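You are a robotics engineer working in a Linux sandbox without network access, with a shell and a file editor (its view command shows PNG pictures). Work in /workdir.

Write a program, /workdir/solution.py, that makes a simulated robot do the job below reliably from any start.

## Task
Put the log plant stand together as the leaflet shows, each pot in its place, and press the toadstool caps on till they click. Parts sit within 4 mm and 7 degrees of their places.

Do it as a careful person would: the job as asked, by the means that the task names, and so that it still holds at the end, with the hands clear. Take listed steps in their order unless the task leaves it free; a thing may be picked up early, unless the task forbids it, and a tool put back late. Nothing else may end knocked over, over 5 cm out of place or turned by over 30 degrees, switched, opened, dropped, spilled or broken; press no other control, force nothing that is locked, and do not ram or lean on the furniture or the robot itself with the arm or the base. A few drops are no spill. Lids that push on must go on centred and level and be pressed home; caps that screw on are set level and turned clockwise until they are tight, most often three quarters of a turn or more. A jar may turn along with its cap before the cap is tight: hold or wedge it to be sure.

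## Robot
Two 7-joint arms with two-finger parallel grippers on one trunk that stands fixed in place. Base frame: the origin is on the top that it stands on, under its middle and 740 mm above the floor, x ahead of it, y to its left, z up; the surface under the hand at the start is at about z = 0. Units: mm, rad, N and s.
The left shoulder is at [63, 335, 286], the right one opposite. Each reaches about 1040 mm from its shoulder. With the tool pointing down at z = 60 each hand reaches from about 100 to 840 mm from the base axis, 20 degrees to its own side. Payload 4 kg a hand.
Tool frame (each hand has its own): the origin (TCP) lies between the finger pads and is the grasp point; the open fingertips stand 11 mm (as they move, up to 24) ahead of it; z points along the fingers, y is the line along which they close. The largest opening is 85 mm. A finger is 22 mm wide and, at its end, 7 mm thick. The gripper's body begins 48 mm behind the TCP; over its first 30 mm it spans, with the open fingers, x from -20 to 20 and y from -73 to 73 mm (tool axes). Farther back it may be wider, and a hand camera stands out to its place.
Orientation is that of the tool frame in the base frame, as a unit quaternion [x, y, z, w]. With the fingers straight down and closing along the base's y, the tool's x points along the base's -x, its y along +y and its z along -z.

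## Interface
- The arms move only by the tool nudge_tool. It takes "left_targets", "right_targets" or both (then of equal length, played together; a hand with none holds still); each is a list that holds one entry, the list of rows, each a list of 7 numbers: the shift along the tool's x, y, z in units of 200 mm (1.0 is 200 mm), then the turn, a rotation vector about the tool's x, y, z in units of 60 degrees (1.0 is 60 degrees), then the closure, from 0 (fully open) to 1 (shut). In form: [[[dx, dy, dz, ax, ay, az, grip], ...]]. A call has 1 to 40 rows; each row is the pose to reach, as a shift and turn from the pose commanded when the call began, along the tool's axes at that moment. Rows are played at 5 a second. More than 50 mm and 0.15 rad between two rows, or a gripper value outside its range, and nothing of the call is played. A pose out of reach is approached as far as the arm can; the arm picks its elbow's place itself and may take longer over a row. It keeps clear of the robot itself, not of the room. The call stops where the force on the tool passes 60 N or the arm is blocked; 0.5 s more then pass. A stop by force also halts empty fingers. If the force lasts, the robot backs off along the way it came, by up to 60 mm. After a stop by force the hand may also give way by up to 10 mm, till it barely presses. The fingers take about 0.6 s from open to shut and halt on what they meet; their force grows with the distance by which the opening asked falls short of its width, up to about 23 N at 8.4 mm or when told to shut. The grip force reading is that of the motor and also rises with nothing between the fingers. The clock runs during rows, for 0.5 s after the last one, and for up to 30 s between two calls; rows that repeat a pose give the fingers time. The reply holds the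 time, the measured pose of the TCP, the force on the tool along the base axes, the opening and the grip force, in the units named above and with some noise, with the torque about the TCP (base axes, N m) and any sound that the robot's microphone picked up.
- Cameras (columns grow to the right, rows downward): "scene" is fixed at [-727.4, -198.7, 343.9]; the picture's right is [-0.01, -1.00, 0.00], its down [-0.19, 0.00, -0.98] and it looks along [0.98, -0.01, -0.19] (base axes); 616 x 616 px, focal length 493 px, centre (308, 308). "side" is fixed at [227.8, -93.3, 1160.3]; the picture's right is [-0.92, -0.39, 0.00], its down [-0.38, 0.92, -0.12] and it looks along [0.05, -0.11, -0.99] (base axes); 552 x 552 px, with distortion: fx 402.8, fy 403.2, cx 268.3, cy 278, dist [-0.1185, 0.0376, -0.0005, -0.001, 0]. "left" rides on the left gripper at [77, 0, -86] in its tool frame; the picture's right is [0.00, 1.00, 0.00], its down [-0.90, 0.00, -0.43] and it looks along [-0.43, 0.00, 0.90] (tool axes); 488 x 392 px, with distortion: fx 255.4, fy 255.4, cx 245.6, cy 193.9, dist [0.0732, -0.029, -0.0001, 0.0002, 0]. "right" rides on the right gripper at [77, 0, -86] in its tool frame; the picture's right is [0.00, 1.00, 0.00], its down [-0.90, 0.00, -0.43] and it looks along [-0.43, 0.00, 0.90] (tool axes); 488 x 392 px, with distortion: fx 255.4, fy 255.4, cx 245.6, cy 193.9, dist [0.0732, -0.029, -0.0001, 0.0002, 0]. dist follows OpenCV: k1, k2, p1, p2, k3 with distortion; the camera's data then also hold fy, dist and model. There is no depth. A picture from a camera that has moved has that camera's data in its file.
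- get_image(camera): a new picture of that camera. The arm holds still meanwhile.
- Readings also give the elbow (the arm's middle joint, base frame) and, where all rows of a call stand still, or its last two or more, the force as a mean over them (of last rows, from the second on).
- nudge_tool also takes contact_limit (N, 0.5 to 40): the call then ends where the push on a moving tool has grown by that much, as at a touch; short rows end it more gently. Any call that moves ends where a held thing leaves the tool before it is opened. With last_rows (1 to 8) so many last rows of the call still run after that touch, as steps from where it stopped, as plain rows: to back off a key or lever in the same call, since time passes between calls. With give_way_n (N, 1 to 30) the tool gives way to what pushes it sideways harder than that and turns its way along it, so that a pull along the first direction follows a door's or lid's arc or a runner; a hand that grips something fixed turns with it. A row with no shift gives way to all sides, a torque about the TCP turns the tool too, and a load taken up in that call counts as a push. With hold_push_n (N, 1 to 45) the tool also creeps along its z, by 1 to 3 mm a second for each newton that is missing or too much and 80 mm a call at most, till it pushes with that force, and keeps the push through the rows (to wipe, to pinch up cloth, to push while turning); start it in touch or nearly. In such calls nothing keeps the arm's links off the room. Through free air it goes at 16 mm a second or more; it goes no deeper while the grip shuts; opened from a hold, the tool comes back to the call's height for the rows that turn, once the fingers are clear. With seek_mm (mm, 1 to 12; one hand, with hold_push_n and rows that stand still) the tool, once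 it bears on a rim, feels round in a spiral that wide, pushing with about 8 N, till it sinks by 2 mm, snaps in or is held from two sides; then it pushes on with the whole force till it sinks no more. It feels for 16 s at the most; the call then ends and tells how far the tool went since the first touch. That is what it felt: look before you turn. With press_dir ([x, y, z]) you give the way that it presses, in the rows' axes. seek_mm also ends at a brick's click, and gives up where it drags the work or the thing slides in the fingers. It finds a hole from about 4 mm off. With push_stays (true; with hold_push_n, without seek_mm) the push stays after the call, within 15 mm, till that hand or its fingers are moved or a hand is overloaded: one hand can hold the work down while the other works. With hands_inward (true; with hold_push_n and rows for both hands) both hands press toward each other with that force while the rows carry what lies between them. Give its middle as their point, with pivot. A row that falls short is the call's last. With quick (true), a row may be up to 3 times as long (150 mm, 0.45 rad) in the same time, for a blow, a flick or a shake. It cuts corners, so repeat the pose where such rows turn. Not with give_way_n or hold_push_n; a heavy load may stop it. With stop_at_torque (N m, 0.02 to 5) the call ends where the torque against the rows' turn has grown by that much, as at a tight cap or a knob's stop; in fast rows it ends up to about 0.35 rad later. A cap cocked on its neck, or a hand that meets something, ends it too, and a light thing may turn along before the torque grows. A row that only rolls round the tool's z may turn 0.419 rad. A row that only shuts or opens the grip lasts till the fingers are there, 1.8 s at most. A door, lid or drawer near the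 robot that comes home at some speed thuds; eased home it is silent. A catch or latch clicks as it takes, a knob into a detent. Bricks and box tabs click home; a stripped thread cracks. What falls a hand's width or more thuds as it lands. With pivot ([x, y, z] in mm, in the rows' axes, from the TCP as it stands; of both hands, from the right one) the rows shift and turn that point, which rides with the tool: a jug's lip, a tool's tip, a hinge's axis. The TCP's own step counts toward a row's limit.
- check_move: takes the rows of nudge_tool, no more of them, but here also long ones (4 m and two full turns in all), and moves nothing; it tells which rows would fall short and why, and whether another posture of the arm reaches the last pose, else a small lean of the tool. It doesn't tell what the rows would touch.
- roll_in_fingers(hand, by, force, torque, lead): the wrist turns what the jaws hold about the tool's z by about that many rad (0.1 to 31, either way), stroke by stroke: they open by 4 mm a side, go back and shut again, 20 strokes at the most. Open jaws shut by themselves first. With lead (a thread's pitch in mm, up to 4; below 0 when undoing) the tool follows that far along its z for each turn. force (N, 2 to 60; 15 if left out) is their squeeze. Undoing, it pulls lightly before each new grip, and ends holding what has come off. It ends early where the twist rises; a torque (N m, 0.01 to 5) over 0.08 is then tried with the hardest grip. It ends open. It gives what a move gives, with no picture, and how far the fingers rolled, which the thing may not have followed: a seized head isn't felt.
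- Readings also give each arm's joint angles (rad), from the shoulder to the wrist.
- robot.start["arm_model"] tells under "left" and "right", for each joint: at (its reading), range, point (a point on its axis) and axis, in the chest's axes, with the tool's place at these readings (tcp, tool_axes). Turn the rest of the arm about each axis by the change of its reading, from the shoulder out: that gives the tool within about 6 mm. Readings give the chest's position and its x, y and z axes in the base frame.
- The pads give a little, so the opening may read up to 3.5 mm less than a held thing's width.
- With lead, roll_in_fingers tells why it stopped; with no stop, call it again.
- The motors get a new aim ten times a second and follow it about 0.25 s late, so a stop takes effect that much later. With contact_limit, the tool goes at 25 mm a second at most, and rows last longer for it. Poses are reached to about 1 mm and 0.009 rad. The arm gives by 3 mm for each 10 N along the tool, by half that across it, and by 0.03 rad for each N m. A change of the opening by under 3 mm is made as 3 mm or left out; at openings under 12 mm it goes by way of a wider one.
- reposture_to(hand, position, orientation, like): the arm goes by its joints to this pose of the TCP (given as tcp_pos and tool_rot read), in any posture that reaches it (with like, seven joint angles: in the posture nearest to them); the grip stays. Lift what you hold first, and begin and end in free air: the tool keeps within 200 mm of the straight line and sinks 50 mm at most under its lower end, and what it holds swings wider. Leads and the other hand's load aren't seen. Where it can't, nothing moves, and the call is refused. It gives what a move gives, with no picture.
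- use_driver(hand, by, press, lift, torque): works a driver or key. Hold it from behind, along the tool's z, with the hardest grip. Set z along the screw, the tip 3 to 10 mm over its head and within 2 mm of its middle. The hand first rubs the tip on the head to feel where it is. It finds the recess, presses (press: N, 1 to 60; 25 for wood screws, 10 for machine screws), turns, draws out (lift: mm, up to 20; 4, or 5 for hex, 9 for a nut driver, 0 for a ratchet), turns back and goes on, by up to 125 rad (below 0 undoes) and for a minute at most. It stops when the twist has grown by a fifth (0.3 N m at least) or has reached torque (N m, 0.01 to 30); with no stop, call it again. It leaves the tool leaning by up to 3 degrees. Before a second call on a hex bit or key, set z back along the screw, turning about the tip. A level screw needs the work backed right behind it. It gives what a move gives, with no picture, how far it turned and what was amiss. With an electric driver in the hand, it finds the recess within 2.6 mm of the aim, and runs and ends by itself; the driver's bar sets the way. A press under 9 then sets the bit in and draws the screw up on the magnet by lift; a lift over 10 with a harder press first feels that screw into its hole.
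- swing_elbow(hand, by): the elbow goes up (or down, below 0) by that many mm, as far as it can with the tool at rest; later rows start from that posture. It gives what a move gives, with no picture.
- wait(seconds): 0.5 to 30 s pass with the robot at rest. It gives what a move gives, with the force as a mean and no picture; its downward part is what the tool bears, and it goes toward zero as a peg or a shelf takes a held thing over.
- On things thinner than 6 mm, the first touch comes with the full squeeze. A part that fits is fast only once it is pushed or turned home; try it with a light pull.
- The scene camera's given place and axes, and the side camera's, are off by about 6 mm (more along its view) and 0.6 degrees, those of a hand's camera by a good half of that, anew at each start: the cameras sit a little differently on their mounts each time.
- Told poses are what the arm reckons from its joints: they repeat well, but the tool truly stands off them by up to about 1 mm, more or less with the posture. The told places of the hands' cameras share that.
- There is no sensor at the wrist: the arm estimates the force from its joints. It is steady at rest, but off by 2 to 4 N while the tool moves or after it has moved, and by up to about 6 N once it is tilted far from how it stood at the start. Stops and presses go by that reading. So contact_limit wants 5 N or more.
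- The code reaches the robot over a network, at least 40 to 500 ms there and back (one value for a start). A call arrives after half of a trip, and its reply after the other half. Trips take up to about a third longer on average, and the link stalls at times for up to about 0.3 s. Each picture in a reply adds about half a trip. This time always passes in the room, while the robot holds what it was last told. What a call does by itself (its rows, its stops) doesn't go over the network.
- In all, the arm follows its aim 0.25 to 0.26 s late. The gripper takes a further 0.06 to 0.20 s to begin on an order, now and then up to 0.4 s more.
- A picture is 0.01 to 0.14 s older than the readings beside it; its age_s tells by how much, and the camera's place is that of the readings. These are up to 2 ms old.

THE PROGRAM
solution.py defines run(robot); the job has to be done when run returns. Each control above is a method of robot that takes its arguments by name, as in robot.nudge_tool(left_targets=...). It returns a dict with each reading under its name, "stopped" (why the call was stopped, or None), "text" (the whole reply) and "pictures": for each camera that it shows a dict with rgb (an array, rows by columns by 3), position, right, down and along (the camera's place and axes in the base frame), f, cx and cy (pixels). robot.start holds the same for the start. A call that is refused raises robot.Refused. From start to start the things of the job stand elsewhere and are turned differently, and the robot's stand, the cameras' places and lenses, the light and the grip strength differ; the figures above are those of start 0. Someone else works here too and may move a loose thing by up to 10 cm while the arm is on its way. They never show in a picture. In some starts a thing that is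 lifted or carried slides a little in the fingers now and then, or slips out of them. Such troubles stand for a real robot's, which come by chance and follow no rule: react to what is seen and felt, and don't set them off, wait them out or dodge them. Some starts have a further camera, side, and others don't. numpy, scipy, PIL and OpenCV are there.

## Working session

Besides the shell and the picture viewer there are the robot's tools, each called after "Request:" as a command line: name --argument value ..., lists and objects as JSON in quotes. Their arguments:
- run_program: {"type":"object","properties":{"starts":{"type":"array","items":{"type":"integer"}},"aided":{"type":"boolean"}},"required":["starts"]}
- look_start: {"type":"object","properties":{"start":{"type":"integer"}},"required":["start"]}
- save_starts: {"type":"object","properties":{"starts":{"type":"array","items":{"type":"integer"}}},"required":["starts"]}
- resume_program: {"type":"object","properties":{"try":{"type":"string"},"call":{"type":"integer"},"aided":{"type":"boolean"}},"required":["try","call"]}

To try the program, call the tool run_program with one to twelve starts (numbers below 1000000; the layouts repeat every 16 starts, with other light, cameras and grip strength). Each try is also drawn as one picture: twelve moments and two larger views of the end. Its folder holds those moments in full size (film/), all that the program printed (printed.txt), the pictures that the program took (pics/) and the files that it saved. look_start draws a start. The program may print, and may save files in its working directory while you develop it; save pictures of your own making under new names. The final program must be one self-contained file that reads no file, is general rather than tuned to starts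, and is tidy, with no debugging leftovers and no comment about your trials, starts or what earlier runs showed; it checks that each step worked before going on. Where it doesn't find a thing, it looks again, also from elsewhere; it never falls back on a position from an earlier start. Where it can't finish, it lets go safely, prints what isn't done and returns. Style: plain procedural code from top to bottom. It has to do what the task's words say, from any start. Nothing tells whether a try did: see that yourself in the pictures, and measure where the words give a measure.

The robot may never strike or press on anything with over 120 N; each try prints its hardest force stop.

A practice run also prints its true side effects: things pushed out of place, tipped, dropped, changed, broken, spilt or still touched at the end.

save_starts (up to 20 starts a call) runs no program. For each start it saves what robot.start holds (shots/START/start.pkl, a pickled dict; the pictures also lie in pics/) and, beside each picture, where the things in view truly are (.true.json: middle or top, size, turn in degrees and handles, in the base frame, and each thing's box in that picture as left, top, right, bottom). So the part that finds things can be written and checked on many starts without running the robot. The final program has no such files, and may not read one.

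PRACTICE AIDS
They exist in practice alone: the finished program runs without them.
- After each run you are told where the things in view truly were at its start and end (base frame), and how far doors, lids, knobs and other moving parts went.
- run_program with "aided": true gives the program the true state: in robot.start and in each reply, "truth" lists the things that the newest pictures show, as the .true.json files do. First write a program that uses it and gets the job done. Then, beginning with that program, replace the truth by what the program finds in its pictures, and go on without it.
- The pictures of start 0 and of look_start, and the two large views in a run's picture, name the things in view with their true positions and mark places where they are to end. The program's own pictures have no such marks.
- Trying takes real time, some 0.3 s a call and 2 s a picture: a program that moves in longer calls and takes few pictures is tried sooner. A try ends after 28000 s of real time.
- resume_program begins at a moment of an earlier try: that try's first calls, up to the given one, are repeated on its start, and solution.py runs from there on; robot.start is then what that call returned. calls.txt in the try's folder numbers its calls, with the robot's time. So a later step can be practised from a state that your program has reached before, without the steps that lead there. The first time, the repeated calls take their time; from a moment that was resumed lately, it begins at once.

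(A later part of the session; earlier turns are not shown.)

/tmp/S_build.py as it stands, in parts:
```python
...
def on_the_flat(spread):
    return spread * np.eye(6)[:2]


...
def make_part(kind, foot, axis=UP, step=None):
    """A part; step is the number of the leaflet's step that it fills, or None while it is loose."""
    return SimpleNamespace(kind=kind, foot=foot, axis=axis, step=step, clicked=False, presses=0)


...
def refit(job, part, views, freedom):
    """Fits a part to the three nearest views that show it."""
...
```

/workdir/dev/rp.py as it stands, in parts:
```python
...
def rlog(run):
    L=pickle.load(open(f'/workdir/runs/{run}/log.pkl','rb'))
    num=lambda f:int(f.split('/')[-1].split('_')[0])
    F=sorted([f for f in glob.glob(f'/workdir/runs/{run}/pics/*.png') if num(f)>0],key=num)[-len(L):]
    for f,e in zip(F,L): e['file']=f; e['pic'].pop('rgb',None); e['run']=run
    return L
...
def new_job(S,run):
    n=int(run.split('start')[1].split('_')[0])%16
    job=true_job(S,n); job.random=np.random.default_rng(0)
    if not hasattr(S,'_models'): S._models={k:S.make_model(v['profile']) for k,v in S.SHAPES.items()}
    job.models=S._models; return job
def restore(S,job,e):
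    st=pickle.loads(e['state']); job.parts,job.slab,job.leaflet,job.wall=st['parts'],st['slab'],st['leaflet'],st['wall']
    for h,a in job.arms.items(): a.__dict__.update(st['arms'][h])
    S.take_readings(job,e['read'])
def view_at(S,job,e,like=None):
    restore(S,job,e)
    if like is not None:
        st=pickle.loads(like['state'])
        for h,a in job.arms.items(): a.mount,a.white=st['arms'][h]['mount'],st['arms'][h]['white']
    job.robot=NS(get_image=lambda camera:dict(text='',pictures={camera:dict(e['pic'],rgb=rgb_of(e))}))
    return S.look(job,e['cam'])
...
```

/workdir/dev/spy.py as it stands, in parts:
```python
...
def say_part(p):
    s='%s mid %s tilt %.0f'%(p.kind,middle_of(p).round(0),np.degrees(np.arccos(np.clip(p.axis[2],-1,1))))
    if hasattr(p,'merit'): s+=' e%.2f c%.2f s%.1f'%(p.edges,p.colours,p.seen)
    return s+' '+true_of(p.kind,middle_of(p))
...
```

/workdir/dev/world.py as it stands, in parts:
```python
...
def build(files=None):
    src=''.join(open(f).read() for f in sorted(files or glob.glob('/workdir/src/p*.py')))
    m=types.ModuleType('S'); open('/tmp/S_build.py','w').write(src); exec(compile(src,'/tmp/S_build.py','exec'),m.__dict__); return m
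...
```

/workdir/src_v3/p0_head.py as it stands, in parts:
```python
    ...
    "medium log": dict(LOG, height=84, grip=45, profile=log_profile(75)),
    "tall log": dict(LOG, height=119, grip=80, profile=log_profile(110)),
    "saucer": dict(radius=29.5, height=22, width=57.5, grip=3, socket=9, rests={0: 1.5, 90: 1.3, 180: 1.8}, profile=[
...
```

View /workdir/view/v.png

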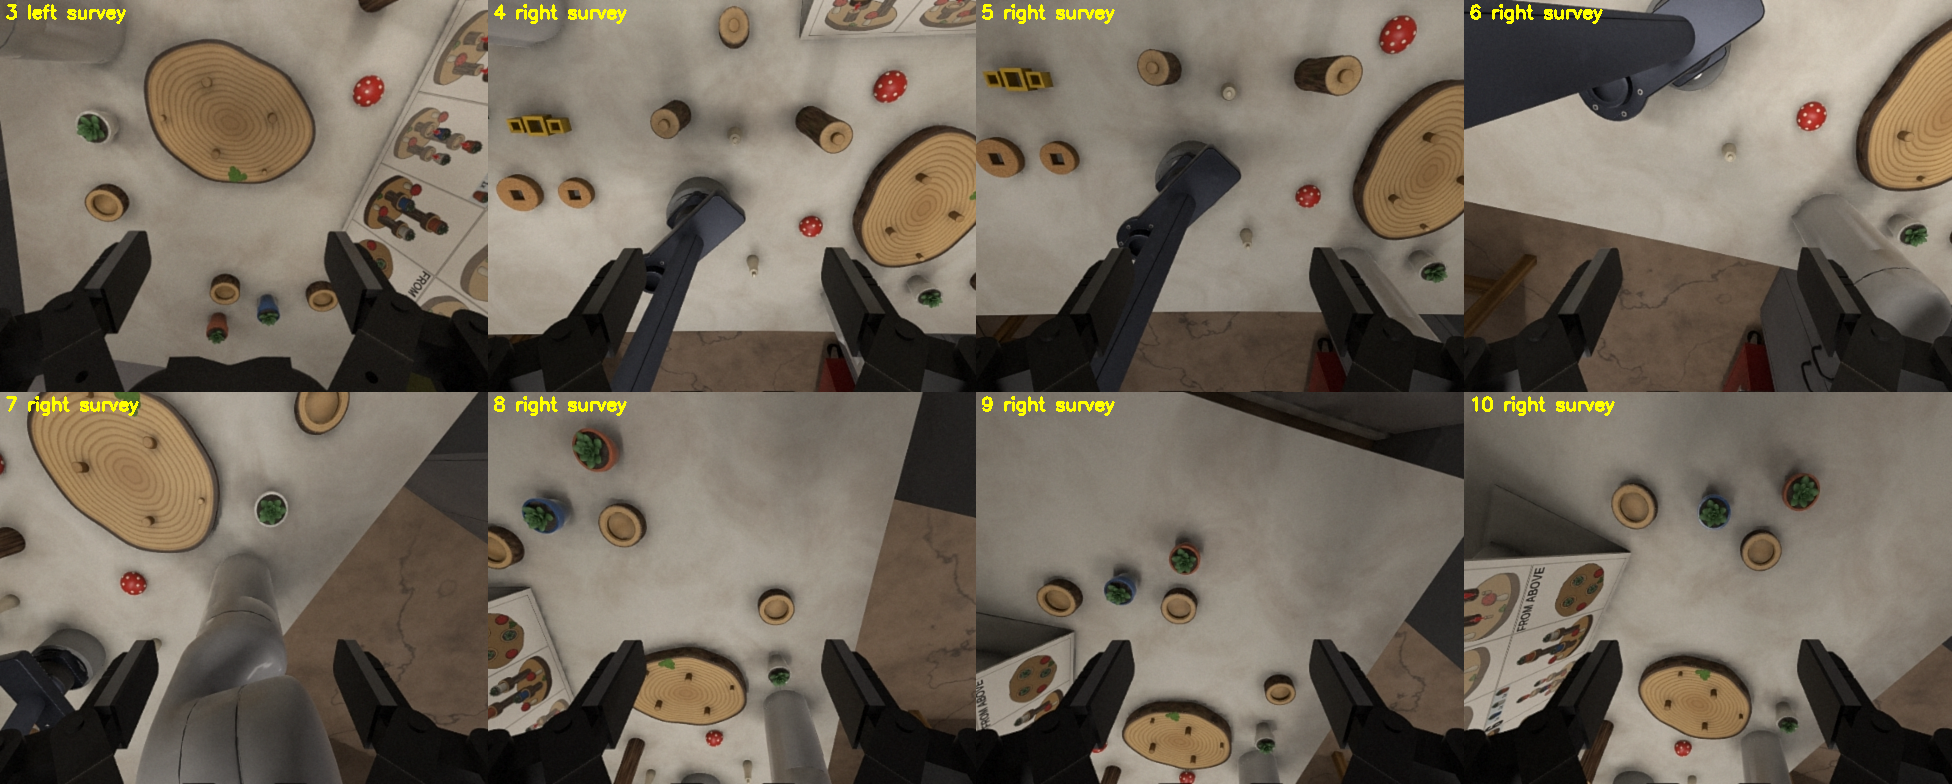

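```bash
cd /workdir; cp -r src src_v4
cat dev/world.py; cat dev/mcs.sh; cat dev/mc.py; cat src/p3c_room.py
```

```text
import sys; sys.path.insert(0,'/workdir/dev')
from common import *
import glob,types
def build(files=None):
    src=''.join(open(f).read() for f in sorted(files or glob.glob('/workdir/src/p*.py')))
    m=types.ModuleType('S'); open('/tmp/S_build.py','w').write(src); exec(compile(src,'/tmp/S_build.py','exec'),m.__dict__); return m
KIND={'toadstool stalk':'stalk','toadstool cap':'cap','log saucer':'saucer'}
def true_job(S,n):
    s=load(n); T=truth(n); NS=types.SimpleNamespace
    job=NS(arms={h:S.make_arm(s,h) for h in S.HANDS},parts=[],floor=45,wall_doubt=0.01,clicks=0,unease=0)
    for h,a in job.arms.items(): a.q=np.array(s[h+'_joint angles'])
    for t in T:
        c=t['centre']; k=KIND.get(t['name'],t['name'])
        if 'leaflet' in k:
            job.leaflet=np.array([c[0],c[1],np.radians(t['yaw'])]); a=np.radians(-45 if abs(t['yaw']+45)<10 else -90)
            job.wall=np.array([c[0]-120*np.sin(a),c[1]+120*np.cos(a),a])
        elif 'slab' in k: job.slab=np.array([c[0],c[1],np.radians(t['yaw'])])
        elif k in S.SHAPES: job.parts.append(NS(kind=k,foot=np.array([c[0],c[1],0.]),axis=S.UP.copy(),step=None))
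    return job
#!/bin/bash
# mcs.sh pdrop seeds...
export OMP_NUM_THREADS=1 OPENBLAS_NUM_THREADS=1
p=$1; shift
printf "%s\n" "$@" | xargs -P2 -I{} sh -c "python /workdir/dev/mc.py {} \$(({}+1)) $p"
"""Monte Carlo of the planner and the job's logic with a kinematic mock: python mc.py first last [drop probability]"""
import sys; sys.path.insert(0,'/workdir/dev')
from world import *
import time,copy,traceback
NS=types.SimpleNamespace
np.set_printoptions(linewidth=220,suppress=True,precision=2)
def simulate(seed,pdrop,verbose=False,S=None):
    S=S or build(); n=seed%16; rng=np.random.default_rng(seed+1000); UP=S.UP
    W=true_job(S,n); start=load(n); ev=[]; st=NS(t=0.,moved=False,drop_in=None,minc=99,push=None)
    W.parts=[S.make_part(p.kind,p.foot) for p in W.parts]
    say=lambda *a:(ev.append(' '.join(map(str,a))),verbose and print(*a))
    victim=None if rng.random()<0.3 else W.parts[rng.integers(13)]
    def room(part,W=W):
        b=np.array(S.part_balls(part)); c=b[:,:3]
        but=[part]+([W.slab] if S.floor_of(part)>10 else [])
        y=S.in_frame(W.wall,c)[:,1]
        return (np.minimum.reduce([S.to_work(W,c,but),S.to_room(W,c)+W.wall_doubt*300,S.to_robot(W,c),y+800])-b[:,3]).min()
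    def shove():
        for k in range(200):
            d=rng.uniform(40,100)*S.ring(1,rng.uniform(0,7))[0]
            if victim is None:
                old=W.slab; W.slab=old+[d[0],d[1],rng.normal(0,0.05)]
                rim=S.on_table(W.slab,S.slab_outline()[0]*1.08,10)
                if min(S.to_work(W,rim,[W.slab]).min(),S.to_room(W,rim).min(),S.to_robot(W,rim).min())>5: return say('SLAB moved',old,W.slab)
                W.slab=old
            else:
                old=victim.foot; victim.foot=old+d
                if room(victim)>8: return say('moved',victim.kind,old,victim.foot)
                victim.foot=old
    def land(kind,xy,axis,far):
        for k in range(300):
            if axis is None:
                rests=list(S.SHAPES[kind]['rests'])[1:]; tilt=0 if rng.random()<0.25 else np.radians(rests[rng.integers(len(rests))])
                ax=np.sin(tilt)*S.ring(1,rng.uniform(0,7))[0]+np.cos(tilt)*UP
            else: ax=axis
            mid=np.append(xy+rng.normal(0,(12+k)*(far>0)+k/3,2),0); z=27*(S.to_slab(W,mid)<-5)
            p=S.make_part(kind,mid-ax*[1,1,0]*S.SHAPES[kind]['height']/2+(z+S.foot_height(kind,ax))*UP,ax)
            if room(p)>0: break
        if far and z==0:
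            lying=abs(ax[2])<0.5; way=np.cross(UP,ax)*rng.choice([-1,1]) if lying else S.ring(1,rng.uniform(0,7))[0]
            for k in range(int(rng.exponential(100 if lying else 40)/2)):
                p.foot=p.foot+2*way
                if room(p)<0: p.foot=p.foot-2*way; break
        W.parts.append(p); say('  lands',kind,S.middle_of(p).round(),'tilt',round(np.degrees(np.arccos(ax[2]))),'room',round(room(p)))
    def set_q(job,arm,q):
        st.t+=np.abs(q-arm.q).max()/0.33
        arm.q=q; tcp,rot=(a[0] for a in S.forward(arm,q)[:2]); arm.position,arm.rot=tcp,rot
    def maybe_drop(job,arm):
        if arm.held is not None and st.drop_in is not None:
            st.drop_in-=1
            if st.drop_in<0:
                st.drop_in=None; arm.gap=0; say('DROP',arm.held.kind,arm.position.round()); land(arm.held.kind,arm.position[:2],None,1); return True
    def slide(job,arm,position=None,tool=None,closure=None,step=40,dwell=0,**o):
        position=arm.aim if position is None else position; tool=arm.aim_rot if tool is None else tool
        q=arm.q; a=arm.position
        for t in np.linspace(0,1,2+int(np.linalg.norm(position-a)/25))[1:]: q,ok=S.follow(arm,q,a+t*(position-a),tool)
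        if not ok[0] or S.joint_room(arm,q)[0]<0: say('UNREACHED',position,q)
        up=position[2]-a[2]
        set_q(job,arm,q[0]); arm.aim,arm.aim_rot=position,tool; st.t+=1.5
        if step==3 and o.get('contact_limit')==8:
            p=min([p for p in W.parts if p.step is None],key=lambda p:S.to_part(a*[1,1,0]+UP*(S.floor_of(p)+8),p)); W.parts=[x for x in W.parts if x is not p]
            say('PUSH',p.kind,S.middle_of(p).round(),(position-a).round()); land(p.kind,(S.middle_of(p)+(position-a)*55/65)[:2],p.axis,0)
        if closure is not None:
            arm.closure=closure; arm.gap=85*(1-closure)
            if closure==1 and st.taking is not None:
                p=st.taking; st.taking=None; arm.gap=S.SHAPES[p.kind]['width']; W.parts=[x for x in W.parts if x is not p]
                st.drop_in=rng.choice([0,0,0,1,2]) if rng.random()<pdrop else None
        if arm.held is None and arm.gap==0 and o.get('contact_limit')==10: job.clicks+=1
        lost=up>30 and arm.gap>3 and maybe_drop(job,arm)
        return dict(stopped='the held thing left the tool' if lost else None,text='')
    def run_path(job,arm,path):
        arm.clear_z=0; balls=S.hand_balls(arm.gap,arm.held)
        for q in path:
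            W.arms=job.arms; W.floor=0; qs=S.between(arm.q,q,0.05); c=S.clearance(W,arm,qs,balls).min()
            st.minc=min(st.minc,c)
            if c<-5: say('NEAR',arm.hand,round(c))
            set_q(job,arm,q); arm.aim,arm.aim_rot=arm.position,arm.rot; st.t+=1.5
            if maybe_drop(job,arm): raise S.Setback('left the hand')
        return True
    def sync(job):
        job.slab=W.slab.copy(); job.parts=[]
        for p in W.parts:
            k=copy.copy(p); k.true=p; job.parts.append(k)
    def get_bearings(job):
        job.leaflet,job.wall=W.leaflet,W.wall; v=S.survey(job,0); job.wall_doubt=0.01; job.slab=W.slab.copy()
        if len(v)<8: say('survey views',len(v))
        for h in (300,170):
            for arm in job.arms.values():
                v=S.look_round(job,[arm],S.on_table(job.slab,(0,0),27),h)
                if len(v)<3: say('cal views',arm.hand,h,len(v))
            sync(job); job.floor=45
        if victim is None: shove(); sync(job)
    def take_stock(job):
        v=S.look_round(job,job.arms.values(),S.on_table(job.slab,(0,0),70),340,tilt=-0.3)
        if not v: raise S.Setback('no camera gets to the slab')
        clicked={p.step for p in job.parts if p.clicked}
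        if S.open_steps(job) and all(a.held is None for a in job.arms.values()): S.survey(job,0)
        sync(job)
        for p in job.parts: p.clicked=p.step in clicked
    def sight(job,arm,part):
        t=getattr(part,'true',None)
        if t is victim and t is not None and not st.moved: st.moved=True; shove()
        t=min([p for p in W.parts if p.kind==part.kind and p.step is None],key=lambda p:np.linalg.norm(S.middle_of(p)-S.middle_of(part)))
        if np.linalg.norm(S.middle_of(t)-S.middle_of(part))>12 or t.axis@part.axis<0.95: raise S.Setback('not where it was')
        part.foot,part.axis=t.foot,t.axis; st.taking=t if sys._getframe(1).f_code.co_name=='take' else None
        return True
    st.taking=None; st.stuck=0
    real_release=S.release
    def release(job,arm):
        h=S.held_part(arm); last=job.parts[-1]; st.drop_in=None
        if last.step is not None: W.parts.append(S.make_part(h.kind,last.foot,UP,last.step))
        else:
            lean=np.degrees(np.arccos(np.clip(h.axis[2],-1,1))); sh=S.SHAPES[h.kind]
            tip=68 if h.kind in('cap','saucer') else np.degrees(np.arctan2(sh['profile'][0][0],sh['height']*0.45))-3
            say('SETDOWN',h.kind,S.middle_of(h).round(),'lean',round(lean),'tool',round(np.degrees(np.arccos(np.clip(-arm.rot[2,2],-1,1)))))
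            t=np.radians(0 if lean<tip else list(sh['rests'])[-1]); land(h.kind,S.middle_of(h)[:2],np.sin(t)*S.unit(h.axis*[1,1,0]+[1e-6,0,0])+np.cos(t)*UP,0)
        real_release(job,arm)
    def fit_held(job,arm,view,freedom):
        p=S.held_part(arm); p.edges=p.merit=1; return p
    def take_readings(job,reply):
        if reply is start:
            real_tr(job,reply); st.job=job
    real_tr=S.take_readings; real_fp=S.find_path; stats=NS(fail=0,n=0)
    def find_path(job,arm,goal,alone=False):
        t=time.time(); p=real_fp(job,arm,goal,alone); stats.n+=1; stats.fail+=p is None
        if p is None and time.time()-t>0.1:
            say('nopath',arm.hand,alone,arm.q,goal)
            pickle.dump((n,job.parts,job.slab,job.floor,{h:(a.q,a.gap,a.held) for h,a in job.arms.items()},arm.hand,goal,alone),open('/tmp/nopath.pkl','ab'))
        return p
    real_fetch=S.fetch
    def fetch(job,step):
        st.taking=None
        if verbose: print('fetch',step,S.STEPS[step])
        try: return real_fetch(job,step)
        except S.Setback as e:
            if 'no hand' in str(e):
                j=NS(**{k:v for k,v in vars(job).items() if k!='robot'}); pickle.dump((j,step),open('/tmp/stuck/%d.pkl'%seed,'wb'))
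                st.stuck+=1
                if st.stuck>=3: job.unease=99
            raise
    new=dict(slide=slide,run_path=run_path,get_bearings=get_bearings,take_stock=take_stock,sight=sight,release=release,fit_held=fit_held,take_readings=take_readings,
             look=lambda job,c:NS(),track_slab=lambda *a:0,is_seated=lambda *a:True,make_model=lambda p:None,find_path=find_path,fetch=fetch,
             print=lambda *a:say(*a))
    old={k:S.__dict__.get(k) for k in new}; S.__dict__.update(new); t=time.process_time()
    try: S.run(NS(start=start,wait=lambda seconds:None,Refused=KeyError))
    except Exception: say('CRASH',traceback.format_exc())
    S.__dict__.update(old)
    order=[p.step for p in W.parts if p.step is not None]
    ok=ev[-1].startswith('The plant') and order==list(range(13))
    print('OK  ' if ok else 'FAIL',seed,'t %.0f cpu %.0f minc %.0f paths %d/%d'%(st.t,time.process_time()-t,st.minc,stats.fail,stats.n),*['%s %d'%(k,sum(e.startswith(k) for e in ev)) for k in('DROP','SETDOWN','PUSH','Setback: no','Setback: there','NEAR','UNREACHED','SLAB')],flush=True)
    if not ok or any(e.startswith(('NEAR','UNREACHED')) for e in ev):
        for e in ev[:40]: print('        ',e)
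    return st.job,ok
if __name__=='__main__':
    S=build()
    for seed in range(int(sys.argv[1]),int(sys.argv[2])): simulate(seed,float(sys.argv[3]),len(sys.argv)>4,S)


# ---------------------------------------------------------------- finding the leaflet, the wall and the slab

def search_flat(job, score, middle, spread, count, size):
    """The pose (x, y, yaw) that scores best, and its score: many are tried, and the best are varied ever less."""
    poses = np.array(middle) + np.array(spread) * job.random.uniform(-1, 1, (count, 3))
    for step, keep in zip((20, 14, 9, 6, 4, 2, 0), (120, 60, 30, 15, 8, 4, 1)):
        scores = np.concatenate([score(some.T[..., None]) for some in np.array_split(poses, len(poses) // 500 + 1)])
        best = poses[np.argsort(-scores)[:keep]]
        poses = np.vstack([best, np.repeat(best, 20, 0) + job.random.normal(0, step, (20 * keep, 3)) * [1, 1, 1 / size]])
    return best[0], scores.max()


def darkness_of(view):
    return -np.log(blurred(view.rgb[..., 2], (0.008 if view.hand else 0.012) * view.focal[0]) + 15)


def search_leaflet(job, views, middle, spread, count):
    """The leaflet's pose within this range, or None if the views don't show it."""
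    across, up = (a.ravel() for a in np.meshgrid(np.arange(-202, 205, 15), np.arange(8, 305, 15)))
    printed = np.max([dark * np.clip((1 - np.hypot((across - u) / a, (up - v) / b)) * min(a, b) / 12 + 0.5, 0, 1)
                      for u, v, a, b, dark in DRAWINGS], 0)
    maps = [np.dstack([darkness_of(view), view.free]) for view in views]

    def score(poses):
        points = np.float32(on_table(poses, np.column_stack([across, up / 2 - 100]), 0.866 * up))
        total = 0
        for view, image in zip(views, maps):
            dark, free = np.moveaxis(pick(image, project(view, points)), -1, 0)
            free = free > 0.999
            shown = free.sum(1, keepdims=True) + 1e-6
            a, b = ((v - (v * free).sum(1, keepdims=True) / shown) * free for v in (dark, printed))
            likeness = (a * b).sum(1) / np.sqrt(((a * a).sum(1) + 1) * ((b * b).sum(1) + 1))
            total += likeness * np.abs(likeness) * shown[:, 0] / len(up)
        return total

    pose, best = search_flat(job, score, middle, spread, count, 170)
    return pose if best > 0.3 else None


def find_wall(job, views):
    """The line, behind the leaflet, where the light table top meets the dark wall."""
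    along = np.arange(-800, 800, 10.0)
    guess = np.append(on_table(job.leaflet, (0, 120))[:2], job.leaflet[2])
    maps = [np.dstack([darkness_of(view), mask_of(job, view)]) for view in views]

    def score(poses):
        total = -np.abs(in_frame(guess, on_table(poses, (0, 0)))[:, 0]).sum(1) / 4 - 60 * np.abs(poses[2, :, 0] - guess[2])
        for view, image in zip(views, maps):
            front, back = (pick(image, project(view, on_table(poses, np.column_stack([along, 0 * along + y])))) for y in (-9, 9))
            free = np.minimum(front[..., 1], back[..., 1]) > 0.999
            total += (np.clip(back[..., 0] - front[..., 0], 0, 1.3) * free).sum(1) * (1 if view.hand else 0.5)
        return total

    return search_flat(job, score, guess, (30, 30, 0.08), 600, 600)[0]


def slab_outline():
    """Points round the slab's pale face, and the outward way at each."""
    radius = CubicSpline(np.arange(0, 361, 10), SLAB_RADII + SLAB_RADII[:1], bc_type="periodic")
    points = radius(np.arange(144) * 2.5)[:, None] * ring(144)[:, :2]
    return points, unit(np.roll(points, -1, 0) - np.roll(points, 1, 0))[:, ::-1] * [1, -1]


def search_slab(job, views, middle, spread):
    """Roughly where the slab lies within this area; None if the views don't show it."""
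    points, outward = slab_outline()
    spots = np.vstack([points[::6] - 7 * outward[::6], points[3::6] + 14 * outward[3::6], points[::18] / 2,
                       SLAB_LEAF + 4 * ring(4)[:, :2]])
    weights = np.repeat([[1, 0], [-0.6, 0], [1, 0], [0, 2]], [24, 24, 8, 4], 0)
    maps = [np.dstack([vote(view.colours[list(COLOURS).index(name)]) * mask_of(job, view) for name in ("tan", "moss")]) for view in views]

    def score(poses):
        placed = on_table(poses, spots, SLAB_TOP)
        return sum((pick(image, project(view, placed)) * weights).sum((1, 2)) for view, image in zip(views, maps))

    pose, best = search_flat(job, score, (*middle, 0), (spread, spread, np.pi), int(spread ** 2 / 25) + 2000, 40)
    return pose if best > 22 else None


def slab_edges(view, mask, slab, reach):
    """The outline's points at which the wood's edge shows within reach, how far out, and how many are in sight."""
    points, outward = slab_outline()
    steps = np.arange(-reach - 2, reach + 2.1, 0.25)
    pixels = project(view, on_table(slab, points[:, None] + steps[:, None] * outward[:, None], SLAB_TOP))
    warmth, in_view = pick(view.warmth, pixels), pick(mask, pixels).min(1) > 0.99
    drop, steps = warmth[:, :-8] - warmth[:, 8:], steps[4:-4]
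    steepest = steps[drop.argmax(1)]
    weights = np.maximum(drop - drop.max(1, keepdims=True) / 2, 0) * (np.abs(steps - steepest[:, None]) < 2.5)
    found = in_view & (np.abs(steepest) < reach + 1) & (drop.max(1) > 0.06)
    return points[found], outward[found], (weights @ steps)[found] / weights[found].sum(1), in_view.sum()


def fit_slab(job, views, slab, doubt, calibrate=False):
    """Fits the slab's outline to the views, from a pose that may be off by doubt.

    With calibrate, the cameras' mounts are fitted too, and a small error in the arm's pose at each view.
    Gives the pose, and for each view the number of points in sight and the share of them that fit."""
    masks = [mask_of(job, view) for view in views]
    spreads = np.concatenate([[doubt, doubt, doubt / 100], np.repeat([3.5, 0.0075] * 2 + [0.5, 0.0015] * len(views), 3) * calibrate])
    state = np.zeros(len(spreads))
    nudges = np.diag([0.1, 0.1, 0.001] + [0.1] * 3 + [0.001] * 3)
    for reach in np.geomspace(max(2.5 * doubt, 3), 2, 20 if calibrate else 7):
        rows, misses, fits = [np.eye(len(state))], [-state], []
        change = state * spreads
        for i, (view, mask) in enumerate(zip(views, masks)):
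            shared, own = 3 + 6 * HANDS.index(view.hand) + np.arange(6), 15 + 6 * i + np.arange(6)
            pose, mount = slab + change[:3], job.arms[view.hand].mount * (not calibrate) + change[shared] + change[own]
            points, outward, off, count = slab_edges(remount(view, mount), mask, pose, reach)
            at, across, along = (project(view, on_table(pose, points + way, SLAB_TOP)) for way in (0, outward, outward[:, ::-1] * [1, -1]))
            normal = unit(along - at)[:, ::-1] * [1, -1]
            miss = off * np.sum((across - at) * normal, 1)
            slopes = [np.sum((project(remount(view, mount + d[3:]), on_table(pose + d[:3], points, SLAB_TOP)) - at) * normal, 1) / d.sum()
                      for d in nudges]
            row = np.zeros((len(points), len(state)))
            row[:, np.concatenate([[0, 1, 2], shared, own])] = np.column_stack(slopes + slopes[3:])
            weight = 1 / (0.8 * np.hypot(1, off / (0.25 * reach)))
            rows.append(row * spreads * weight[:, None])
            misses.append(miss * weight)
            fits.append((count, np.sum(np.abs(off) < 1) / max(count, 1), np.abs(state[own]).max()))
            remount(view, mount)
        state += np.linalg.lstsq(np.vstack(rows), np.concatenate(misses), rcond=None)[0]
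    change = state * spreads
    counts, shares, strains = np.array(fits).T
    return SimpleNamespace(pose=slab + change[:3], mounts=change[3:15].reshape(2, 6), counts=counts, shares=shares, strains=strains)
```

```bash
cd /workdir/dev; cat > k1.py <<'E'
from rp import *
import os
S=build()
LOGS=['short log','medium log','tall log']
for run in sorted(os.listdir('/workdir/runs')):
    if not run.startswith(tuple(sys.argv[1:])) or not os.path.exists(f'/workdir/runs/{run}/log.pkl'): continue
    L=rlog(run); job=new_job(S,run)
    first=next((i for i,e in enumerate(L) if e['tag']=='fetch'),None)
    if first is None: continue
    sv=[i for i in range(first) if L[i]['tag']=='survey']; idx=list(range(sv[0],sv[-1]+7))
    views=[view_at(S,job,L[i],L[first]) for i in idx]
    restore(S,job,L[first]); job.parts=[]
    T={}
    for i in idx:
        for t in L[i]['truth'] or []:
            if t['name'] in LOGS: T[t['name']]=t
    for k,t in T.items():
        r=[S.refit(job,S.make_part(o,np.array([*t['centre'][:2],0.])),views,S.on_the_flat(4)) for o in LOGS]
        j=LOGS.index(k); de=r[j].edges-max(x.edges for i,x in enumerate(r) if i!=j); dm=r[j].merit-max(x.merit for i,x in enumerate(r) if i!=j)
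        print(run,'%-10s'%k,'survey',' | '.join('e%.2f c%.2f s%.1f'%(x.edges,x.colours,x.seen) for x in r),'de %.2f dm %.2f'%(de,dm),'<<<' if de<0.12 else '')
    for i,e in enumerate(L):
        if e['tag']!='fetch' or L[i-1]['tag']=='fetch' and L[i-2]['tag']=='fetch': continue
        v=view_at(S,job,e); arm=job.arms[e['cam']]
        T=[t for t in e['truth'] if t['name'] in LOGS and t['tilt']<5 and np.linalg.norm(np.array(t['centre'][:2])-arm.position[:2])<45 and t['centre'][2]<62]
        for t in T:
            job.parts=[p for p in job.parts if np.linalg.norm(p.foot[:2]-t['centre'][:2])>10]
            r=[S.refit(job,S.make_part(o,np.array([*t['centre'][:2],0.])),[v],S.on_the_flat(4)) for o in LOGS]
            k=t['name'];j=LOGS.index(k); de=r[j].edges-max(x.edges for i,x in enumerate(r) if i!=j); dm=r[j].merit-max(x.merit for i,x in enumerate(r) if i!=j)
            print(run,'%-10s'%k,'z%4d '%arm.position[2],' | '.join('e%.2f c%.2f s%.1f'%(x.edges,x.colours,x.seen) for x in r),'de %.2f dm %.2f'%(de,dm),'<<<' if de<0.12 else '')
E
(python k1.py 015 > /tmp/k1a.txt &  python k1.py 013 014 > /tmp/k1b.txt; wait); cat /tmp/k1a.txt /tmp/k1b.txt | grep survey; cat /tmp/k1a.txt /tmp/k1b.txt | grep -v survey | sort -k17 -n | awk '{print}' | grep "<<<"; cat /tmp/k1a.txt /tmp/k1b.txt | grep -v survey | head -30
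```

```text
015_start32 tall log   survey e0.81 c0.45 s2.8 | e1.11 c0.44 s3.0 | e1.56 c0.69 s2.8 de 0.45 dm 0.70 
015_start32 medium log survey e1.01 c0.61 s3.0 | e1.56 c0.79 s3.0 | e0.93 c0.02 s3.0 de 0.55 dm 0.74 
015_start32 short log  survey e1.37 c0.85 s3.0 | e0.71 c0.06 s3.0 | e0.48 c-0.18 s3.0 de 0.65 dm 1.45 
015_start33 tall log   survey e0.92 c0.49 s2.7 | e1.19 c0.60 s2.5 | e1.48 c0.85 s2.1 de 0.29 dm 0.54 
015_start33 medium log survey e0.88 c0.53 s2.7 | e1.45 c0.83 s2.4 | e1.08 c0.26 s2.1 de 0.37 dm 0.87 
015_start33 short log  survey e1.36 c0.81 s2.7 | e0.77 c0.01 s2.3 | e0.65 c-0.42 s2.6 de 0.59 dm 1.40 
015_start34 tall log   survey e0.79 c0.42 s3.0 | e1.03 c0.60 s2.9 | e1.27 c0.70 s2.6 de 0.24 dm 0.34 
015_start34 medium log survey e0.78 c0.69 s2.0 | e1.27 c0.70 s2.0 | e0.75 c0.01 s2.0 de 0.49 dm 0.50 
015_start34 short log  survey e1.12 c0.74 s2.6 | e0.54 c-0.09 s2.8 | e0.50 c-0.43 s2.6 de 0.58 dm 1.41 
015_start37 tall log   survey e0.78 c0.35 s3.0 | e1.03 c0.58 s2.6 | e1.33 c0.86 s2.2 de 0.31 dm 0.59 
015_start37 medium log survey e0.88 c0.40 s3.0 | e1.43 c0.80 s3.0 | e0.90 c0.16 s2.6 de 0.54 dm 0.95 
015_start37 short log  survey e1.22 c0.75 s3.0 | e0.68 c-0.04 s3.0 | e0.58 c-0.19 s2.8 de 0.55 dm 1.33 
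015_start38 tall log   survey e0.90 c0.34 s3.0 | e1.12 c0.44 s3.0 | e1.55 c0.70 s2.8 de 0.43 dm 0.69 
015_start38 medium log survey e0.97 c0.63 s2.0 | e1.26 c0.59 s1.6 | e1.31 c0.56 s1.2 de -0.05 dm -0.02 <<<
015_start38 short log  survey e1.20 c0.74 s1.9 | e0.86 c0.12 s1.6 | e0.44 c0.07 s1.0 de 0.35 dm 0.97 
015_start41 tall log   survey e0.88 c0.44 s2.6 | e1.05 c0.65 s2.6 | e1.39 c0.73 s2.5 de 0.35 dm 0.43 
015_start41 medium log survey e0.86 c0.80 s3.0 | e1.29 c0.76 s3.0 | e0.76 c0.24 s3.0 de 0.43 dm 0.39 
015_start41 short log  survey e1.18 c0.74 s3.0 | e0.66 c-0.04 s3.0 | e0.54 c-0.34 s3.0 de 0.52 dm 1.30 
015_start44 tall log   survey e0.85 c0.41 s2.5 | e1.12 c0.38 s2.8 | e1.50 c0.67 s2.6 de 0.37 dm 0.66 
015_start44 medium log survey e0.92 c0.47 s2.0 | e1.41 c0.75 s2.0 | e0.82 c-0.03 s2.0 de 0.49 dm 0.77 
015_start44 short log  survey e1.26 c0.74 s3.0 | e0.81 c-0.12 s2.3 | e0.61 c-0.33 s2.5 de 0.46 dm 1.31 
015_start45 tall log   survey e0.78 c0.41 s3.0 | e0.98 c0.56 s3.0 | e1.29 c0.60 s2.7 de 0.31 dm 0.35 
015_start45 medium log survey e0.83 c0.61 s2.9 | e1.25 c0.68 s2.6 | e0.88 c0.06 s2.5 de 0.36 dm 0.49 
015_start45 short log  survey e1.05 c0.66 s3.0 | e0.57 c-0.06 s2.7 | e0.45 c-0.49 s2.0 de 0.49 dm 1.21 
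015_start46 tall log   survey e0.78 c0.45 s3.0 | e0.95 c0.61 s2.7 | e1.26 c0.73 s2.3 de 0.31 dm 0.43 
015_start46 medium log survey e0.88 c0.62 s2.5 | e1.34 c0.76 s2.0 | e0.89 c0.18 s1.8 de 0.45 dm 0.60 
015_start46 short log  survey e1.12 c0.82 s1.0 | e0.71 c0.35 s1.0 | e0.45 c-0.45 s1.0 de 0.41 dm 0.88 
015_start47 tall log   survey e0.89 c0.38 s2.8 | e1.10 c0.60 s2.9 | e1.48 c0.72 s2.7 de 0.38 dm 0.50 
015_start47 medium log survey e0.76 c0.73 s2.7 | e1.10 c0.52 s2.7 | e0.78 c0.11 s2.5 de 0.32 dm 0.12 
015_start47 short log  survey e0.94 c0.48 s2.0 | e0.61 c0.02 s1.8 | e0.45 c-0.10 s1.6 de 0.32 dm 0.78 
013_start22 tall log   survey e0.56 c0.18 s2.6 | e0.87 c0.53 s2.1 | e1.18 c0.64 s1.9 de 0.31 dm 0.42 
013_start22 medium log survey e0.21 c0.54 s2.8 | e1.31 c0.73 s2.9 | e0.91 c0.21 s2.5 de 0.40 dm 0.92 
013_start22 short log  survey e1.22 c0.76 s2.7 | e0.82 c0.13 s2.0 | e0.52 c-0.40 s2.7 de 0.40 dm 1.04 
013_start23 tall log   survey e0.54 c0.23 s3.0 | e0.90 c0.55 s2.4 | e1.37 c0.70 s1.9 de 0.47 dm 0.62 
013_start23 medium log survey e0.89 c0.61 s2.3 | e1.53 c0.83 s2.7 | e0.84 c-0.06 s2.5 de 0.64 dm 0.86 
013_start23 short log  survey e0.03 c-0.41 s2.2 | e0.03 c-0.25 s2.7 | e0.04 c-0.53 s2.2 de -0.01 dm -0.16 <<<
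013_start24 tall log   survey e0.06 c-0.55 s2.5 | e0.05 c-0.38 s1.7 | e0.01 c-0.29 s2.4 de -0.05 dm 0.06 <<<
013_start24 medium log survey e0.70 c0.52 s2.9 | e1.29 c0.81 s2.6 | e0.68 c0.10 s3.0 de 0.60 dm 0.88 
013_start24 short log  survey e1.27 c0.80 s2.2 | e0.58 c-0.27 s2.8 | e0.52 c-0.42 s2.4 de 0.69 dm 1.77 
013_start25 tall log   survey e0.72 c0.42 s2.7 | e0.94 c0.66 s2.5 | e1.34 c0.79 s3.0 de 0.40 dm 0.52 
013_start25 medium log survey e0.01 c-1.00 s3.0 | e0.01 c-1.00 s2.8 | e0.01 c-1.00 s2.2 de 0.00 dm 0.00 <<<
013_start25 short log  survey e1.06 c0.75 s2.7 | e0.58 c-0.06 s2.0 | e0.41 c-0.54 s2.7 de 0.48 dm 1.29 
013_start28 tall log   survey e0.01 c-0.93 s2.5 | e0.15 c-1.00 s3.0 | e0.21 c-1.00 s2.8 de 0.06 dm 0.06 <<<
013_start28 medium log survey e0.73 c0.60 s3.0 | e1.20 c0.75 s3.0 | e0.68 c-0.00 s3.0 de 0.47 dm 0.62 
013_start28 short log  survey e1.02 c0.87 s2.7 | e0.53 c0.17 s2.0 | e0.43 c-0.32 s2.3 de 0.49 dm 1.18 
013_start29 tall log   survey e0.66 c0.49 s3.0 | e0.88 c0.66 s2.9 | e1.23 c0.67 s2.7 de 0.34 dm 0.35 
013_start29 medium log survey e0.76 c0.39 s2.3 | e1.28 c0.76 s2.7 | e0.89 c0.08 s2.3 de 0.39 dm 0.88 
013_start29 short log  survey e1.07 c0.76 s3.0 | e0.66 c0.15 s3.0 | e0.51 c-0.24 s3.0 de 0.41 dm 1.02 
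013_start30 tall log   survey e0.05 c-1.00 s2.9 | e0.02 c-0.99 s2.7 | e-0.02 c-1.00 s3.0 de -0.07 dm -0.08 <<<
013_start30 medium log survey e0.66 c0.63 s2.9 | e1.10 c0.73 s2.7 | e0.67 c0.16 s2.7 de 0.43 dm 0.53 
013_start30 short log  survey e1.17 c0.75 s3.0 | e0.69 c-0.21 s2.6 | e0.46 c-0.49 s2.7 de 0.48 dm 1.44 
013_start31 tall log   survey e0.22 c-0.35 s2.6 | e0.33 c-0.01 s2.2 | e0.33 c-0.07 s3.0 de -0.00 dm -0.07 <<<
013_start31 medium log survey e0.82 c0.74 s3.0 | e1.14 c0.73 s3.0 | e0.67 c0.23 s3.0 de 0.32 dm 0.32 
013_start31 short log  survey e1.09 c0.86 s2.4 | e0.61 c0.07 s2.6 | e0.53 c-0.21 s2.3 de 0.48 dm 1.26 
015_start34 short log  z  85  e1.04 c0.66 s0.8 | e0.96 c0.50 s0.6 | e1.19 c0.48 s0.4 de -0.16 dm 0.03 <<<
015_start37 medium log z 119  e0.93 c0.47 s0.9 | e1.45 c0.88 s0.6 | e1.70 c0.83 s0.4 de -0.25 dm -0.19 <<<
015_start37 medium log z 161  e0.91 c0.49 s1.0 | e1.65 c0.88 s0.7 | e1.57 c0.64 s0.5 de 0.09 dm 0.32 <<<
015_start32 short log  z 129  e1.18 c0.79 s1.0 | e0.49 c-0.13 s1.0 | e0.41 c-0.38 s1.0 de 0.69 dm 1.61 
015_start32 short log  z  85  e1.20 c0.81 s1.0 | e0.48 c-0.10 s1.0 | e0.39 c-0.30 s1.0 de 0.73 dm 1.64 
015_start32 medium log z 161  e0.63 c0.80 s1.0 | e1.18 c0.87 s1.0 | e0.68 c0.22 s1.0 de 0.50 dm 0.62 
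015_start32 medium log z 119  e0.67 c0.75 s1.0 | e1.20 c0.89 s1.0 | e0.67 c0.14 s1.0 de 0.53 dm 0.67 
015_start32 tall log   z 193  e0.82 c0.54 s1.0 | e0.96 c0.73 s1.0 | e1.34 c0.76 s1.0 de 0.38 dm 0.41 
015_start32 tall log   z 155  e0.76 c0.33 s1.0 | e0.89 c0.65 s1.0 | e1.33 c0.70 s1.0 de 0.43 dm 0.48 
015_start33 short log  z 127  e1.27 c0.91 s1.0 | e0.67 c-0.10 s1.0 | e0.55 c-0.42 s1.0 de 0.60 dm 1.61 
015_start33 short log  z  84  e1.26 c0.91 s1.0 | e0.66 c-0.13 s1.0 | e0.53 c-0.35 s1.0 de 0.60 dm 1.64 
015_start33 medium log z 158  e0.89 c0.69 s1.0 | e1.44 c0.81 s1.0 | e0.80 c0.03 s1.0 de 0.54 dm 0.67 
015_start33 medium log z 120  e0.82 c0.58 s1.0 | e1.45 c0.79 s1.0 | e0.90 c0.07 s1.0 de 0.55 dm 0.84 
015_start33 tall log   z 194  e0.75 c0.36 s1.0 | e1.05 c0.72 s1.0 | e1.59 c0.81 s1.0 de 0.54 dm 0.63 
015_start33 tall log   z 154  e0.75 c0.27 s1.0 | e1.02 c0.55 s1.0 | e1.64 c0.80 s1.0 de 0.62 dm 0.86 
015_start34 short log  z 129  e1.08 c0.81 s1.0 | e0.84 c0.45 s0.6 | e0.89 c0.28 s0.5 de 0.19 dm 0.61 
015_start34 short log  z  85  e1.04 c0.66 s0.8 | e0.96 c0.50 s0.6 | e1.19 c0.48 s0.4 de -0.16 dm 0.03 <<<
015_start34 medium log z 161  e0.78 c0.46 s1.0 | e1.40 c0.80 s1.0 | e0.91 c0.05 s0.9 de 0.48 dm 0.96 
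015_start34 medium log z 119  e0.82 c0.35 s1.0 | e1.35 c0.78 s1.0 | e1.07 c0.34 s0.7 de 0.28 dm 0.73 
015_start34 tall log   z 193  e0.75 c0.46 s1.0 | e1.01 c0.58 s1.0 | e1.41 c0.74 s1.0 de 0.40 dm 0.56 
015_start34 tall log   z 154  e0.77 c0.27 s1.0 | e0.91 c0.50 s1.0 | e1.41 c0.71 s1.0 de 0.51 dm 0.72 
015_start37 short log  z 129  e1.38 c0.88 s1.0 | e0.62 c-0.20 s1.0 | e0.49 c-0.41 s1.0 de 0.77 dm 1.85 
015_start37 short log  z  84  e1.43 c0.89 s1.0 | e0.62 c-0.17 s1.0 | e0.49 c-0.34 s1.0 de 0.81 dm 1.88 
015_start37 medium log z 161  e0.91 c0.49 s1.0 | e1.65 c0.88 s0.7 | e1.57 c0.64 s0.5 de 0.09 dm 0.32 <<<
015_start37 medium log z 119  e0.93 c0.47 s0.9 | e1.45 c0.88 s0.6 | e1.70 c0.83 s0.4 de -0.25 dm -0.19 <<<
015_start37 tall log   z 229  e0.83 c0.50 s1.0 | e1.06 c0.73 s1.0 | e1.49 c0.76 s1.0 de 0.43 dm 0.46 
015_start37 tall log   z 154  e0.43 c0.49 s1.0 | e0.75 c0.53 s1.0 | e1.49 c0.66 s1.0 de 0.74 dm 0.87 
015_start38 short log  z 127  e1.30 c0.88 s1.0 | e0.58 c-0.14 s1.0 | e0.61 c-0.38 s0.8 de 0.69 dm 1.74 
015_start38 short log  z  84  e1.37 c0.86 s1.0 | e0.59 c-0.18 s0.9 | e0.59 c-0.24 s0.7 de 0.78 dm 1.82 
015_start38 medium log z 159  e0.89 c0.64 s1.0 | e1.47 c0.84 s1.0 | e0.86 c0.13 s1.0 de 0.58 dm 0.78 
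015_start38 medium log z 119  e0.81 c0.59 s1.0 | e1.55 c0.85 s1.0 | e0.84 c0.04 s1.0 de 0.71 dm 1.00 
015_start38 tall log   z 193  e0.86 c0.27 s1.0 | e1.12 c0.53 s1.0 | e1.62 c0.83 s1.0 de 0.49 dm 0.80 
015_start38 tall log   z 154  e0.82 c0.11 s1.0 | e1.01 c0.46 s1.0 | e1.67 c0.84 s1.0 de 0.66 dm 1.04 
```

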